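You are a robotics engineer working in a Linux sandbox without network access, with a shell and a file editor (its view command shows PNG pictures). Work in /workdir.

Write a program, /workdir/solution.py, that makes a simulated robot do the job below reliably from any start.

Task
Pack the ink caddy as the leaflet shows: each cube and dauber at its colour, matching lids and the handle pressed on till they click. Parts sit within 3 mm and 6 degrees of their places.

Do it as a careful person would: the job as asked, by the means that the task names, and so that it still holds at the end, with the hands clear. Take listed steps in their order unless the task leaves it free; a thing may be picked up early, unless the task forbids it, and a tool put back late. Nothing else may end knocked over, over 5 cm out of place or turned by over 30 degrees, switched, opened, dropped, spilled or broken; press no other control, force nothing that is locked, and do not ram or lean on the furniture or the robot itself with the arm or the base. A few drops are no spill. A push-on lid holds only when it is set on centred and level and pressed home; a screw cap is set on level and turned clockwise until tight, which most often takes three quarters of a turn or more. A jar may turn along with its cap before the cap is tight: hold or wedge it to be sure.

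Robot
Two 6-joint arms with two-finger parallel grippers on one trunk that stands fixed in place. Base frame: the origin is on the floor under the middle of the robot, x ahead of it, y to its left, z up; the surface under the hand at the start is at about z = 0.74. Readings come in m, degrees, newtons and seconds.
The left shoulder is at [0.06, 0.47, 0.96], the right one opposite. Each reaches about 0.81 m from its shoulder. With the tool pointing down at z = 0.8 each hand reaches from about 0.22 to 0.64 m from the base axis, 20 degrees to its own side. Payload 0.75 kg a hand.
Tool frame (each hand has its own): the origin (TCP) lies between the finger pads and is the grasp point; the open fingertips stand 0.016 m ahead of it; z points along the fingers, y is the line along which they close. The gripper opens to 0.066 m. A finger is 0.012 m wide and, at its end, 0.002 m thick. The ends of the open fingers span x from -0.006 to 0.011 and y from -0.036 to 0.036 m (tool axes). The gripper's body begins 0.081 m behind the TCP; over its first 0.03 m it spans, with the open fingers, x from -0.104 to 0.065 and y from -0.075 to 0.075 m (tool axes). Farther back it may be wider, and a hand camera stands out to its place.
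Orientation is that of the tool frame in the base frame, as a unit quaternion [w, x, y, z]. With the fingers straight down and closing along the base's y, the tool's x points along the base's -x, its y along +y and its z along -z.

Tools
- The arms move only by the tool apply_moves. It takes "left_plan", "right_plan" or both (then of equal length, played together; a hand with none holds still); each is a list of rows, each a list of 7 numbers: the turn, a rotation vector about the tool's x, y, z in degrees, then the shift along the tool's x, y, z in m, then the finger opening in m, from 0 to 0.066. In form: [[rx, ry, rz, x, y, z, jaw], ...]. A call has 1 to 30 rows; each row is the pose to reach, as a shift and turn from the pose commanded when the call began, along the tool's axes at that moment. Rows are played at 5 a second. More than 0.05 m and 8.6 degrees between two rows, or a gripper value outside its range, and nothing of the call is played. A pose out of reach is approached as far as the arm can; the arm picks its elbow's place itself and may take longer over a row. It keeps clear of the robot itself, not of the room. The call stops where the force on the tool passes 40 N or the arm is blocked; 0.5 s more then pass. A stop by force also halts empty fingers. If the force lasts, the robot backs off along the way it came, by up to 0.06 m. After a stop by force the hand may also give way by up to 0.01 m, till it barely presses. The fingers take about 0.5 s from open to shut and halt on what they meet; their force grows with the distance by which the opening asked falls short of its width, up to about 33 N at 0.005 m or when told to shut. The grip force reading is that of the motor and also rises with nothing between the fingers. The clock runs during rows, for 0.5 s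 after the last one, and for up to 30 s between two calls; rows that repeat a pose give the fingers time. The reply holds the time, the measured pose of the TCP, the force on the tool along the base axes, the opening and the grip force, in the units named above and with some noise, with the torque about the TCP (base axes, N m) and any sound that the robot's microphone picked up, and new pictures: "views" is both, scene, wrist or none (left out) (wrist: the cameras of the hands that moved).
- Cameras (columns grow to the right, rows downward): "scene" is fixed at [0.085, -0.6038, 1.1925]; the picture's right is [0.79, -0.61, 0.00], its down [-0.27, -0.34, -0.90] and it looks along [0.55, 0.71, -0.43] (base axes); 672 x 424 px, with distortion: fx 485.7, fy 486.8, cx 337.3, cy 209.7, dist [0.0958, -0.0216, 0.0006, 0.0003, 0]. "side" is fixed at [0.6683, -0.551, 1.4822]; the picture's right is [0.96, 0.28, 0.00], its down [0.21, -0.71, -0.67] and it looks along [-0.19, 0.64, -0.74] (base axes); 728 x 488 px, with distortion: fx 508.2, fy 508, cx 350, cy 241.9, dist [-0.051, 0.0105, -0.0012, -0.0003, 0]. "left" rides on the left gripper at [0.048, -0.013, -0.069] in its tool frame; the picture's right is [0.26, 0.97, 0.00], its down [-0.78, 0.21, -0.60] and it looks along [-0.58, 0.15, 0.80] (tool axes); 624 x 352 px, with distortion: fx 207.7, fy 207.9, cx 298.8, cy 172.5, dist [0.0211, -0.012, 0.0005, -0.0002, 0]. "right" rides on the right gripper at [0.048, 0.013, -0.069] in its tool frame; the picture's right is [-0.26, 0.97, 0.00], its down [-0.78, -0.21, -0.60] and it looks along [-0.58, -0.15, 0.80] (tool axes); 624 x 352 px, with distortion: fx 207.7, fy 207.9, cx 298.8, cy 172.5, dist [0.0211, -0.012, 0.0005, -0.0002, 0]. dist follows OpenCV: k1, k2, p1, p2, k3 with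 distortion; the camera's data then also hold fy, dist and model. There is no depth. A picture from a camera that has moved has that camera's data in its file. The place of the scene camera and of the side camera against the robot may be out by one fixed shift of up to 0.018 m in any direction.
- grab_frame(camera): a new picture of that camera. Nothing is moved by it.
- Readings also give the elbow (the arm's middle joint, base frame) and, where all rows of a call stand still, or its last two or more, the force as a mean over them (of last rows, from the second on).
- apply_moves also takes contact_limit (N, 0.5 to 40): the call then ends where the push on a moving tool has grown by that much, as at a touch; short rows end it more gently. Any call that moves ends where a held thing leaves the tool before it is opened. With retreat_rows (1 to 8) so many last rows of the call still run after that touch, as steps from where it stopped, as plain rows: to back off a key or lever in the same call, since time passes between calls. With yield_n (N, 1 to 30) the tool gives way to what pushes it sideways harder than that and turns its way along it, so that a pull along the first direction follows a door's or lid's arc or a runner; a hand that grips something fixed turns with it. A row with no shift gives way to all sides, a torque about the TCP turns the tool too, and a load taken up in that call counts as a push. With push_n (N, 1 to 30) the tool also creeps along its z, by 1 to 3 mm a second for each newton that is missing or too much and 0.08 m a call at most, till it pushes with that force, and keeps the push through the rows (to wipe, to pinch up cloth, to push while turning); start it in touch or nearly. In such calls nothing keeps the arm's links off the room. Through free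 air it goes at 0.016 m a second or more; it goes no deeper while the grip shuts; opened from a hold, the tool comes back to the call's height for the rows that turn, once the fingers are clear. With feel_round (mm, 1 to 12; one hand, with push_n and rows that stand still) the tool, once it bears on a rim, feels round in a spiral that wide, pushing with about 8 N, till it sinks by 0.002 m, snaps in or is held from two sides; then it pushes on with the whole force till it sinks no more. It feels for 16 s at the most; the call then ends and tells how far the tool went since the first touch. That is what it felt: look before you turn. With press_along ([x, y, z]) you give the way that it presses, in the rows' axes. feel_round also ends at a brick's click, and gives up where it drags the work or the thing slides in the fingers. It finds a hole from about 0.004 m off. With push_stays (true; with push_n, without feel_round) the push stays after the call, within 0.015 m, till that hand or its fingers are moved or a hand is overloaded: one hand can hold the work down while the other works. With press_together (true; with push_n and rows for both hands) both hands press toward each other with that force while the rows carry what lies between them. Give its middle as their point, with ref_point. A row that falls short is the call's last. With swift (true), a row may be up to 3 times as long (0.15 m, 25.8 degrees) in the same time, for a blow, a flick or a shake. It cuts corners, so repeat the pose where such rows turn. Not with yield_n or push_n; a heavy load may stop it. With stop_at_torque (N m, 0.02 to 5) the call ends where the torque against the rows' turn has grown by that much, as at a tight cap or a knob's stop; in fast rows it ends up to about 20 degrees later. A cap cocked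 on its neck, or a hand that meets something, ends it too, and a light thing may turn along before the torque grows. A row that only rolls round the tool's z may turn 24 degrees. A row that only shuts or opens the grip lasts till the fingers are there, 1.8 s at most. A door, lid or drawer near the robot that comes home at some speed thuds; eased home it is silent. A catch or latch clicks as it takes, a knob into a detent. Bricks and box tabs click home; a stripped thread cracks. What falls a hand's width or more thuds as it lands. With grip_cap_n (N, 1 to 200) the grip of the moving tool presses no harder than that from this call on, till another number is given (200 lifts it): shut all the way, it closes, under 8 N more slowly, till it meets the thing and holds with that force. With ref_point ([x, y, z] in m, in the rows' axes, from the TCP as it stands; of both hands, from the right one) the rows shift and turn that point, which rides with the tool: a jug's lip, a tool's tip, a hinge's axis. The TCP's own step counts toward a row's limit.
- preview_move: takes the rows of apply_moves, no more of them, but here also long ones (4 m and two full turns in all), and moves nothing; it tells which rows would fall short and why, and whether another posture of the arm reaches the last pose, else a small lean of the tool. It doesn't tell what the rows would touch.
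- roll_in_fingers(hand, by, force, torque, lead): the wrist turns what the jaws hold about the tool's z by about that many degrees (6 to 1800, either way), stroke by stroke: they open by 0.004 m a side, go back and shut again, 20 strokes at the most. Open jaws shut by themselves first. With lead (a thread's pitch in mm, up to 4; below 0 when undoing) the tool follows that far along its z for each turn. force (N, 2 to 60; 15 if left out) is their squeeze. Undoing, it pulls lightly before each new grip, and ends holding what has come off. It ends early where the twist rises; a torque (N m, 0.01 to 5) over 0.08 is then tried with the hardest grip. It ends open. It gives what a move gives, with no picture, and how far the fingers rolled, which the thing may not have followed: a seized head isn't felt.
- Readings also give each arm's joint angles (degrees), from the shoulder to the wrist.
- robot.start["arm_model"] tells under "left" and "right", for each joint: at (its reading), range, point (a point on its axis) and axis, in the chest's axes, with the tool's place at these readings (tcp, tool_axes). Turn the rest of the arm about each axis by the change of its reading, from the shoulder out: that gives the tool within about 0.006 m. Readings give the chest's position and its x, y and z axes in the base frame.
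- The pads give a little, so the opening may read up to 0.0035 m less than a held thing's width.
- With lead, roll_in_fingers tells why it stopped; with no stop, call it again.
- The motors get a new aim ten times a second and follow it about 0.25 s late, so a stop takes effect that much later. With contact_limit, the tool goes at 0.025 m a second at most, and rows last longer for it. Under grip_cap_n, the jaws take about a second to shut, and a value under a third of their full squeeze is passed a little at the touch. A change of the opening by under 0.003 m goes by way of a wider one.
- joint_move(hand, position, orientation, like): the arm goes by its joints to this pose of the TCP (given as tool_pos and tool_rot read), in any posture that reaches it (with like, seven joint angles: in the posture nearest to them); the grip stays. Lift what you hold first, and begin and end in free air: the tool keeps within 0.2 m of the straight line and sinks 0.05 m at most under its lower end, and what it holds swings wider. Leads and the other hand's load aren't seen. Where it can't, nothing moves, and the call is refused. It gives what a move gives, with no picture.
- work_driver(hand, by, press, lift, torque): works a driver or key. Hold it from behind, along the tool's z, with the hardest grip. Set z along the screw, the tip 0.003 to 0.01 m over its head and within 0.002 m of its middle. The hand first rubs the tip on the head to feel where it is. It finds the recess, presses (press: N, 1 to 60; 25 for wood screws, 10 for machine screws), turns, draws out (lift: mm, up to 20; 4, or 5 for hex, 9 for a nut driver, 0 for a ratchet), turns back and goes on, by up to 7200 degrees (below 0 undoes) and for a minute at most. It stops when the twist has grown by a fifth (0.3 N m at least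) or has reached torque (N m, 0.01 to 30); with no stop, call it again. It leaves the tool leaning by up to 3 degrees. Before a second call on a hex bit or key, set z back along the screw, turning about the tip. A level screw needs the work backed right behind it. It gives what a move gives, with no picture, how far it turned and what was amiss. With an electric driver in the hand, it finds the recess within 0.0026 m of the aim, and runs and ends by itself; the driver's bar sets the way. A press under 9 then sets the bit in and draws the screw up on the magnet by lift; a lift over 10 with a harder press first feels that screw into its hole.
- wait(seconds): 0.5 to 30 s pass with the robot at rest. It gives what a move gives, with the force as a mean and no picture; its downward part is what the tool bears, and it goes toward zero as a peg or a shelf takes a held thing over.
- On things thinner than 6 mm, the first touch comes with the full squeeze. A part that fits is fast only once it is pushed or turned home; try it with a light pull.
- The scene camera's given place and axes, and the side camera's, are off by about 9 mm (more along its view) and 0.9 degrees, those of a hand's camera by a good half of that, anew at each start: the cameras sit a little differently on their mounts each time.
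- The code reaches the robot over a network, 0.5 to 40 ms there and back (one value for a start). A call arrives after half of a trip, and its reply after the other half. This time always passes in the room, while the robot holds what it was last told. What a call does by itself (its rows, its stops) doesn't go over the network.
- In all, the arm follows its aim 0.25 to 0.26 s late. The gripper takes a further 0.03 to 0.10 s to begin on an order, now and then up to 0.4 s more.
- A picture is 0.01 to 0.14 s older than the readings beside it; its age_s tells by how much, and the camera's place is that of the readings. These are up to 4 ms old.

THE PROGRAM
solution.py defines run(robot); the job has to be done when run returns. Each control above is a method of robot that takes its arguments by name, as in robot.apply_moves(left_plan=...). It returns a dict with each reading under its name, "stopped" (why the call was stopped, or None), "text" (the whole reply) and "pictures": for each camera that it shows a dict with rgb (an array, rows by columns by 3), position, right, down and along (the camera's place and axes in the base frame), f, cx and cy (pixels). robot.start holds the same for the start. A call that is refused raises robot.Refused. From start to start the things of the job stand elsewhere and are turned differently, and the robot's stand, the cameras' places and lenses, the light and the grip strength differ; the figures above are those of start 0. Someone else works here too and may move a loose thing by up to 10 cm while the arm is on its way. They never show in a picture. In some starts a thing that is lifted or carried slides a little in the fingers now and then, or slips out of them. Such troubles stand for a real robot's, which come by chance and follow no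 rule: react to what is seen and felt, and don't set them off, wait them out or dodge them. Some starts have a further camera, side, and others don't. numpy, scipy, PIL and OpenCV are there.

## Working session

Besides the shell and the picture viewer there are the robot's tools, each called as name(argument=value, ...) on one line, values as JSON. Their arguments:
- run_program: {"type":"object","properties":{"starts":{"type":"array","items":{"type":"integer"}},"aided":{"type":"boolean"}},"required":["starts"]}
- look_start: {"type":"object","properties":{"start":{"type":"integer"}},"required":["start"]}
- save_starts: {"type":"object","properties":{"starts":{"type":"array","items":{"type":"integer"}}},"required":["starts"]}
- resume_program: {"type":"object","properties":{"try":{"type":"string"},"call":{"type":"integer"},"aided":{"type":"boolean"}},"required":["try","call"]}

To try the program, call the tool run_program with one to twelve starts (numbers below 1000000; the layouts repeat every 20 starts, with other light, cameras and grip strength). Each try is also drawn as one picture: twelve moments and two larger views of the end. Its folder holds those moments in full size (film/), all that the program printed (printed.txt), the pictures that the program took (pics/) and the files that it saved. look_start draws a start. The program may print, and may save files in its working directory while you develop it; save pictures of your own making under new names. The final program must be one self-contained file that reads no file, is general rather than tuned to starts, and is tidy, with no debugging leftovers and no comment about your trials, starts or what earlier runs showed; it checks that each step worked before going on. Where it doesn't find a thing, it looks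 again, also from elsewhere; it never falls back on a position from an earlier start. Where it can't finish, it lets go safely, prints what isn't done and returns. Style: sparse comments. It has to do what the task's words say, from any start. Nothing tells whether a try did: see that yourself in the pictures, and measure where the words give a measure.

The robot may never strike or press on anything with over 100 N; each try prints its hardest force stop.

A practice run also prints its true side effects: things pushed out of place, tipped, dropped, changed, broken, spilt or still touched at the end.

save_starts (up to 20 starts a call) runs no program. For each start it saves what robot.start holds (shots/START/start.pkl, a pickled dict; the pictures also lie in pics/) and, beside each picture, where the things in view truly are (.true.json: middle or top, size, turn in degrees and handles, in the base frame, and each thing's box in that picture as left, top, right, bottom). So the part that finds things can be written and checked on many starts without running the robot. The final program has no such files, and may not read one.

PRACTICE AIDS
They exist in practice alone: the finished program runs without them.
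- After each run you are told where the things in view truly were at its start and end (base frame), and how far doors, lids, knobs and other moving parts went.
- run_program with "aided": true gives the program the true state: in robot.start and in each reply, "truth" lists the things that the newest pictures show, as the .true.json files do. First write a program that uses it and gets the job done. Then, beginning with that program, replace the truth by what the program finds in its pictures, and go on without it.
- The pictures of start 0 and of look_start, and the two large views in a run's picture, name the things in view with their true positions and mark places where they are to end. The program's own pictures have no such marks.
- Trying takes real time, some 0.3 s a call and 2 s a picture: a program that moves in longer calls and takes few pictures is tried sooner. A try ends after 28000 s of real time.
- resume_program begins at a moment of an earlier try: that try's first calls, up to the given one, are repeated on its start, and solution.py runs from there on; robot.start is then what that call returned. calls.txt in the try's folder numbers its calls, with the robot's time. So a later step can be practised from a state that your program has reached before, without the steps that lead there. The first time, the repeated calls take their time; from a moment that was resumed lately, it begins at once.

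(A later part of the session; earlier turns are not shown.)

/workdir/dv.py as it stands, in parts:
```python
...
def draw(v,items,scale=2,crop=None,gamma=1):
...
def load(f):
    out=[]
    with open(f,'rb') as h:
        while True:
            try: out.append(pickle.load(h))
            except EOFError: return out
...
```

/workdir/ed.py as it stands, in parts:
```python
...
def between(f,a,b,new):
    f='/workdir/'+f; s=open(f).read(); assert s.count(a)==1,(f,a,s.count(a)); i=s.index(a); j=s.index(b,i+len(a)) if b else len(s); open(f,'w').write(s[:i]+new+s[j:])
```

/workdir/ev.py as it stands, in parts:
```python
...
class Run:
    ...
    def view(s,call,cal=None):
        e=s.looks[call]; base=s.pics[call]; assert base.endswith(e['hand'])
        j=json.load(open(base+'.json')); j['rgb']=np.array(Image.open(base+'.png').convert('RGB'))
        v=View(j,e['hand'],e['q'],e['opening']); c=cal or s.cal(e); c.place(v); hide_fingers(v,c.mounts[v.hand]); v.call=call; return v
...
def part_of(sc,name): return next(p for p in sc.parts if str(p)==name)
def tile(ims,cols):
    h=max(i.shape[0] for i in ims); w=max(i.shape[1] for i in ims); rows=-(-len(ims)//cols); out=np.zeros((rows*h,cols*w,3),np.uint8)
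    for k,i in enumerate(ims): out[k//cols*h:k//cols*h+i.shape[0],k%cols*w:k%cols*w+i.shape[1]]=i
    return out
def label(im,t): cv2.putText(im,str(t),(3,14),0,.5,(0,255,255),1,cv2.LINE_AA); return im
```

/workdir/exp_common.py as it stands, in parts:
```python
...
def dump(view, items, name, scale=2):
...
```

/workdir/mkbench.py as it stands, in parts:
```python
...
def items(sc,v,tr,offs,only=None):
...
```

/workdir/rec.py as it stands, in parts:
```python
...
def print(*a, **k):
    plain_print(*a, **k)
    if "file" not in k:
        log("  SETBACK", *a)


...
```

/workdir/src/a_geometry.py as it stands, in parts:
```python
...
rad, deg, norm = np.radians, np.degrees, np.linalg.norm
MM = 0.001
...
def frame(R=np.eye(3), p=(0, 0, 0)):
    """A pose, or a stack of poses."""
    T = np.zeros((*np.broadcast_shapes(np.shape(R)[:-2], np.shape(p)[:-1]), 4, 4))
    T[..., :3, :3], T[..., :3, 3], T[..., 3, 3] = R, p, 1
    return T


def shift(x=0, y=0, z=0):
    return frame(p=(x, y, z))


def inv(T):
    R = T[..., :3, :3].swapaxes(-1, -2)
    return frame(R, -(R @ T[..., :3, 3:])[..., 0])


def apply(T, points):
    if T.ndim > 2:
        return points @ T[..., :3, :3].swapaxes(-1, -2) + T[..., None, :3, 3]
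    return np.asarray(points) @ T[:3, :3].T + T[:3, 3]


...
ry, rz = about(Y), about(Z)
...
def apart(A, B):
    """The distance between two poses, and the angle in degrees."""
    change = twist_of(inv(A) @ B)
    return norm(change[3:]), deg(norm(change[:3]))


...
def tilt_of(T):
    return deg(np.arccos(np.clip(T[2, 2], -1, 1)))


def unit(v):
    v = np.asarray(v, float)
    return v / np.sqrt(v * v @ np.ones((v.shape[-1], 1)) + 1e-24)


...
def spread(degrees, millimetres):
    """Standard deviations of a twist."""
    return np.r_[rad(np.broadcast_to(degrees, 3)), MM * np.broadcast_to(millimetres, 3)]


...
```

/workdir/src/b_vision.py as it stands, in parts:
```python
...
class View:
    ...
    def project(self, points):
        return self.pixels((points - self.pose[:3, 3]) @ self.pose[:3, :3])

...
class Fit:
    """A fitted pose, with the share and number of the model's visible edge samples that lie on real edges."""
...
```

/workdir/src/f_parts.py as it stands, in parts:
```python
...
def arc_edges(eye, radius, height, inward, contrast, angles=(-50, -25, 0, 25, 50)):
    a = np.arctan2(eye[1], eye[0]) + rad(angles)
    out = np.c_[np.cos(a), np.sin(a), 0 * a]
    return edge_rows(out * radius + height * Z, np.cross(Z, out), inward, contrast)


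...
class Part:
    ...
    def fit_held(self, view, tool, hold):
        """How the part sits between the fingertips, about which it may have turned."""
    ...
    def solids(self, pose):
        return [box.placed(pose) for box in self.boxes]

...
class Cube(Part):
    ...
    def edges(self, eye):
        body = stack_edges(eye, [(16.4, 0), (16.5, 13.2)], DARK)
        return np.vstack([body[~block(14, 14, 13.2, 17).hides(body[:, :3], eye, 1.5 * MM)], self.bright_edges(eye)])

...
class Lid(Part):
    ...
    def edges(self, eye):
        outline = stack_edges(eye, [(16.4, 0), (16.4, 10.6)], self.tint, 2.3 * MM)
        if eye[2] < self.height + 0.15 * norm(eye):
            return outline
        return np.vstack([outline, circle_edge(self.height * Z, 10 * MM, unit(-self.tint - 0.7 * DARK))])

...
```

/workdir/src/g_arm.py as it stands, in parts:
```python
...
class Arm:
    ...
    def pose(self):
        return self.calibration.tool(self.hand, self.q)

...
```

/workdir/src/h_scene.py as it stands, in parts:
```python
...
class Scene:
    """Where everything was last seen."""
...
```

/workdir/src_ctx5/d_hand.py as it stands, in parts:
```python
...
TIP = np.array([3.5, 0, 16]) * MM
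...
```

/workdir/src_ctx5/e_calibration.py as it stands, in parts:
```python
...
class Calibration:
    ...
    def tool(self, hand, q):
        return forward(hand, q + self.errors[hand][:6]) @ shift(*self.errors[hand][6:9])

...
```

View /workdir/v/a.png

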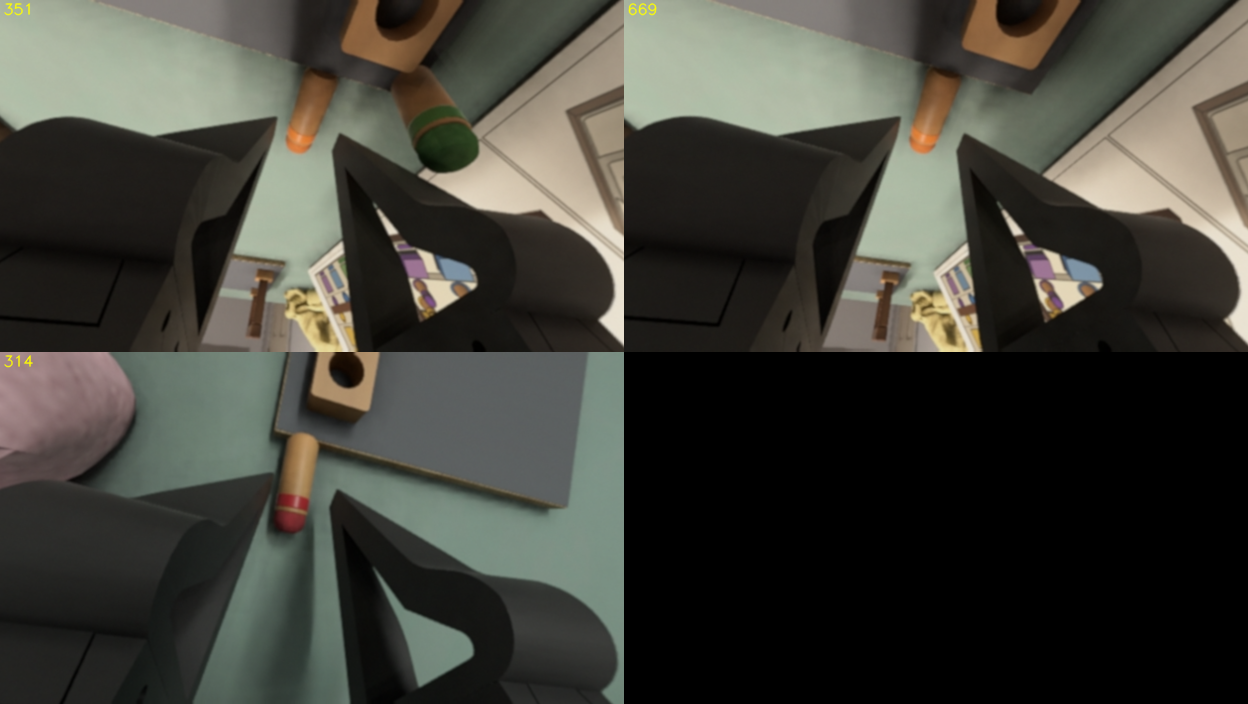

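```bash
cd /workdir; cat > y9.py <<'E'
from ev import *
r=Run('024_start20'); P=np.array([.763,.341,.764]); ims=[]
for c,e in sorted(r.looks.items()):
    if e['by']!='behold' or c>42 or e['hand']!='left': continue
    v=r.view(c)
    if v.pose[0,3]>.45:
        im=draw(v,[],1); x,y=v.project(np.array([P]))[0]; cv2.circle(im,(int(x),int(y)),22,(0,255,255)); ims.append(label(im,f"{c} {v.pose[:3,3]} {deg(np.arctan2(-v.tool[2,0],-v.tool[2,2])):.0f}"))
for n in ('scene','side'):
    f=f'{r.folder}/pics/000_{n}.png'
    if os.path.exists(f): ims.append(cv2.resize(cv2.imread(f),(624,400)))
cv2.imwrite('v/a.png',tile(ims,2))
E
OMP_NUM_THREADS=1 python y9.py
```

```text
(no output)
```

View /workdir/v/a.png

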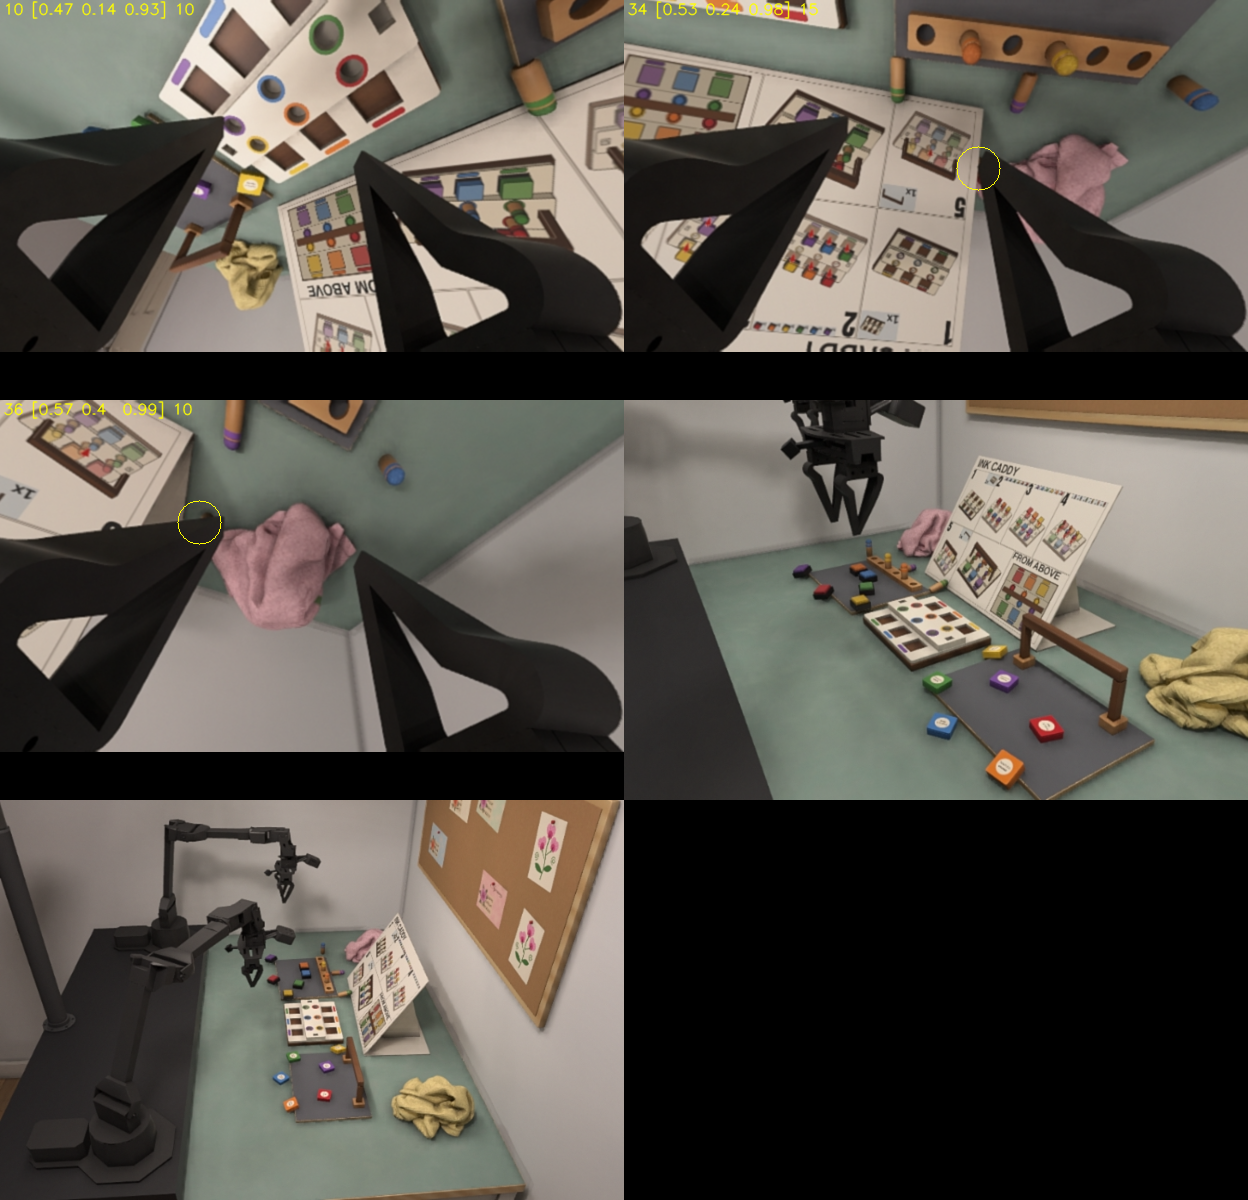

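```bash
cd /workdir; cat > y10.py <<'E'
from ev import *
ims=[]
for f,c in (('024_start22',675),('024_start22',691),('024_start21',329),('024_start21',396),('024_start23',501),('024_start35',383)):
    r=Run(f); v=r.view(c); e=r.looks[c]; a=e['state']['arms'][e['hand']]; p=part_of(Scene(),a['load'])
    fit=p.fit_held(v,v.tool,a['hold']); T=v.tool@fit.pose
    def model(eye): return np.vstack([p.edges(eye)]+[arc_edges(eye,7.7*MM,h*MM,Z,p.tint,(-60,60)) for h in (33,35,37,39,41)])
    x,y=v.project(apply(T,[.027*Z]))[0]
    ims.append(label(draw(v,[(model,T)],4,(y-58,y+58,x-52,x+52),.6),f"{c} {fit.share:.2f} {tilt_of(T):.0f} / {e['truth'][a['load']]['tilt']}"))
cv2.imwrite('v/a.png',tile(ims,3))
E
OMP_NUM_THREADS=1 python y10.py
```

```text
(no output)
```

View /workdir/v/a.png

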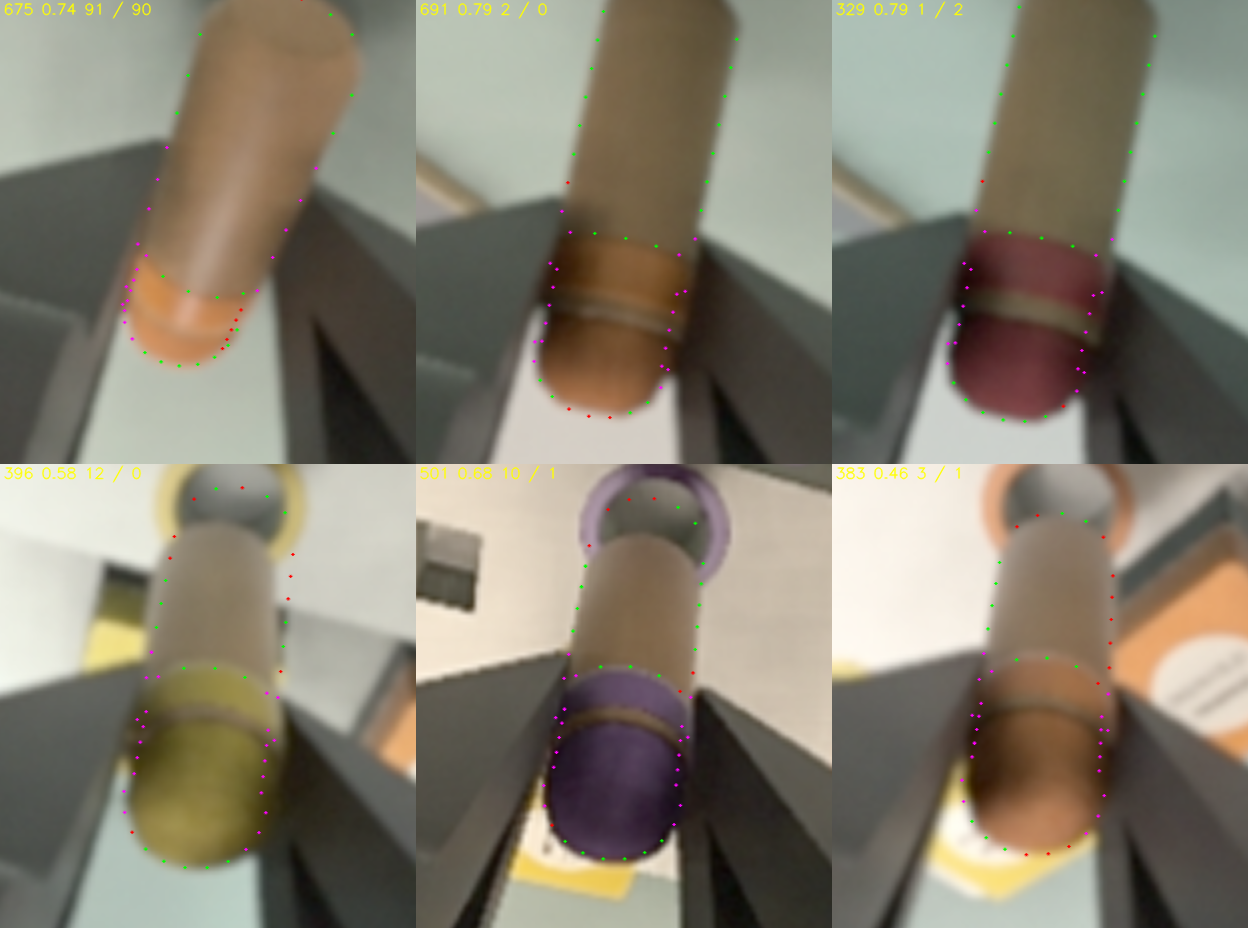

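```bash
cd /workdir; cat > e2.py <<'E'
from ed import *
between('src/f_parts.py','    def fit_held(','    def solids(','''    def fit_held(self, view, tool, hold):
        """How the part sits between the fingertips, in which it may have slid and turned."""
        best, lead = Fit(hold), -np.inf
        for sunk, angle in itertools.product((0, 3.5, -3.5, 7, -7, 10.5, -10.5), (0, 12, -12, 26, -26)):
            start = shift(*TIP - sunk * MM * unit(tool[2, :3] * [1, 0, 1])) @ frame(ry(rad(angle))) @ shift(*-TIP) @ hold
            odds = abs(sunk) / 120 + abs(angle) / 200
            if 1 - odds > lead:
                fit = self.fit([view], tool @ start, tool @ shift(*TIP), spread([1.5, 6, 1.5], [2.5, 0.7, 2.5]))
                if fit.share - odds > lead:
                    best, lead = Fit(inv(tool) @ fit.pose, fit.share), fit.share - odds
        return best

''')
E
python e2.py; cat ed.py; cat > y11.py <<'E'
from ev import *
items=[]
for f in sorted(glob.glob('runs/024*')):
    r=Run(f[5:]); seen=set()
    for c,e in sorted(r.looks.items()):
        a=e['state']['arms'][e['hand']]
        if e['by'] in('hover','put_down') and a['load'] and a['load']!='handle':
            key=(a['load'],e['by'],a['pitch'])
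            if key in seen: continue
            seen.add(key); v=r.view(c); v.rgb=np.uint8(v.rgb.clip(0,255)+.5 if 0 else v.rgb.clip(0,255)); v.free=np.uint8(v.free); items.append((f[-2:],c,a['load'],v,a['hold']))
pickle.dump(items,open('bench/held.pkl','wb')); print(len(items))
E
OMP_NUM_THREADS=1 python y11.py; cat > y12.py <<'E'
from ev import *
items=pickle.load(open('bench/held.pkl','rb')); sc=Scene(); rng=np.random.default_rng(0); res={}; t=time.time()
for f,c,n,v,hold in items:
    if not n.endswith(tuple(sys.argv[1].split(','))): continue
    v.rgb,v.free=np.float32(v.rgb),np.float32(v.free); p=part_of(sc,n)
    odd=(f,n) in(('22','green dauber'),('25','green cube'))
    for k in range(1 if odd else 3):
        s,a=[(0,0),(rng.uniform(3,9),rng.normal()*3),(rng.uniform(-3,6),rng.uniform(-20,20))][k]
        start=shift(*TIP)@frame(ry(rad(-a)))@shift(*-(TIP-s*MM*unit(v.tool[2,:3]*[1,0,1])))@hold
        fit=p.fit_held(v,v.tool,start); d=v.tool[:3,:3]@(fit.pose-hold)[:3,3]*1e3; ang=apart(fit.pose,hold)[1]
        if odd: print('odd',f,c,n,round(fit.share,2),d,round(ang)); continue
        bad=norm(d[:2])>2.5 or abs(d[2])>3.5
        res.setdefault((n.split()[1],k),[]).append((fit.share,norm(d[:2]),abs(d[2]),ang,bad))
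        if bad and len(sys.argv)>2: print(f,c,n,k,round(fit.share,2),d,round(ang))
for k,x in res.items():
    x=np.array(x); print(k,len(x),'share',np.percentile(x[:,0],(0,5,50)),'lat',np.percentile(x[:,1],(50,90)),'z',np.percentile(x[:,2],(50,90)),'ang',np.percentile(x[:,3],(50,90)),'bad',x[:,4].sum())
print(time.time()-t)
E
OMP_NUM_THREADS=1 python y12.py cube,lid,dauber v
```

```text
def sub(f,a,b):
    f='/workdir/'+f; s=open(f).read(); assert s.count(a)==1,(f,a,s.count(a)); open(f,'w').write(s.replace(a,b))
def between(f,a,b,new):
    f='/workdir/'+f; s=open(f).read(); assert s.count(a)==1,(f,a,s.count(a)); i=s.index(a); j=s.index(b,i+len(a)) if b else len(s); open(f,'w').write(s[:i]+new+s[j:])
152
20 449 orange dauber 2 0.63 [ 2.28 -3.36  1.05] 5
20 469 yellow dauber 2 0.63 [ 2.95 -4.04  1.5 ] 9
20 522 green dauber 2 0.58 [-4.76  1.47 -1.05] 10
20 544 blue dauber 1 0.62 [3.07 1.05 0.61] 7
20 597 purple dauber 1 0.64 [ 2.96 -0.1   0.81] 5
21 178 purple cube 2 0.64 [-0.22  2.6   1.86] 7
21 396 yellow dauber 0 0.57 [-0.2   6.45  0.2 ] 12
21 396 yellow dauber 1 0.53 [0.18 3.8  2.28] 4
21 396 yellow dauber 2 0.54 [ 1.2  -4.23  2.92] 10
22 107 orange cube 1 0.73 [-2.53 -0.22  1.03] 3
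22 319 purple lid 0 0.73 [-1.07 -0.15 -5.69] 3
22 319 purple lid 1 0.72 [-1.26 -0.12 -5.55] 4
22 319 purple lid 2 0.72 [-1.15 -0.14 -5.64] 3
22 390 yellow dauber 2 0.52 [ 2.34 -2.81  6.15] 11
odd 22 448 green dauber 0.54 [-2.53  0.64  7.3 ] 2
22 658 purple dauber 2 0.55 [ 0.34 -0.05  4.51] 4
22 707 orange dauber 0 0.53 [3.49 0.55 0.47] 5
22 707 orange dauber 1 0.51 [3.29 0.57 0.94] 6
22 707 orange dauber 2 0.49 [4.77 1.04 4.21] 11
23 392 orange dauber 0 0.7 [ 1.7  -1.98  0.85] 4
23 411 yellow dauber 2 0.72 [-1.47  5.99 -0.39] 13
23 430 green dauber 0 0.77 [ 1.38 -2.56  1.5 ] 7
23 430 green dauber 2 0.75 [ 1.66 -3.57  2.68] 10
23 483 blue dauber 1 0.72 [-0.19  2.65  3.16] 2
23 483 blue dauber 2 0.58 [ 0.18 -0.6   3.53] 4
23 501 purple dauber 1 0.64 [0.13 0.57 4.04] 4
23 501 purple dauber 2 0.73 [ 0.54  4.91 -0.84] 9
odd 25 127 green cube 0.69 [-0.41  0.03 -7.88] 2
odd 25 131 green cube 0.8 [-0.92  0.54 -9.62] 4
35 322 red dauber 2 0.48 [-8.29  4.73 -1.16] 20
35 383 orange dauber 1 0.56 [ 1.61 -3.17  0.63] 5
35 383 orange dauber 2 0.54 [ 1.98 -3.68  0.41] 6
35 404 yellow dauber 2 0.57 [ 1.42 -2.82  1.79] 4
35 425 green dauber 2 0.61 [-2.78  0.51 -0.27] 6
38 331 red dauber 1 0.65 [ 2.33 -1.6  -0.24] 3
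38 331 red dauber 2 0.65 [ 5.65 -4.21  1.7 ] 12
38 388 green dauber 2 0.52 [ 7.38 -0.81  4.13] 16
('cube', 0) 47 share [0.52 0.57 0.73] lat [0.43 1.25] z [0.34 1.04] ang [1.07 1.99] bad 0.0
('cube', 1) 47 share [0.48 0.57 0.73] lat [0.5  1.75] z [0.69 1.33] ang [1.61 3.16] bad 1.0
('cube', 2) 47 share [0.5  0.57 0.74] lat [0.57 1.34] z [0.47 1.19] ang [1.43 2.77] bad 1.0
('lid', 0) 49 share [0.7  0.76 0.9 ] lat [0.38 0.85] z [0.38 1.06] ang [0.48 1.52] bad 1.0
('lid', 1) 49 share [0.69 0.76 0.9 ] lat [0.28 0.67] z [0.39 1.5 ] ang [0.59 1.52] bad 1.0
('lid', 2) 49 share [0.69 0.76 0.9 ] lat [0.38 0.7 ] z [0.3  1.33] ang [0.52 1.52] bad 1.0
('dauber', 0) 53 share [0.48 0.52 0.66] lat [0.7  2.22] z [0.51 1.71] ang [1.52 4.28] bad 4.0
('dauber', 1) 53 share [0.49 0.5  0.64] lat [1.29 2.79] z [1.12 2.95] ang [2.43 5.31] bad 8.0
('dauber', 2) 53 share [0.48 0.51 0.64] lat [1.57 4.97] z [1.16 3.19] ang [ 3.98 10.82] bad 17.0
278.83978819847107
```

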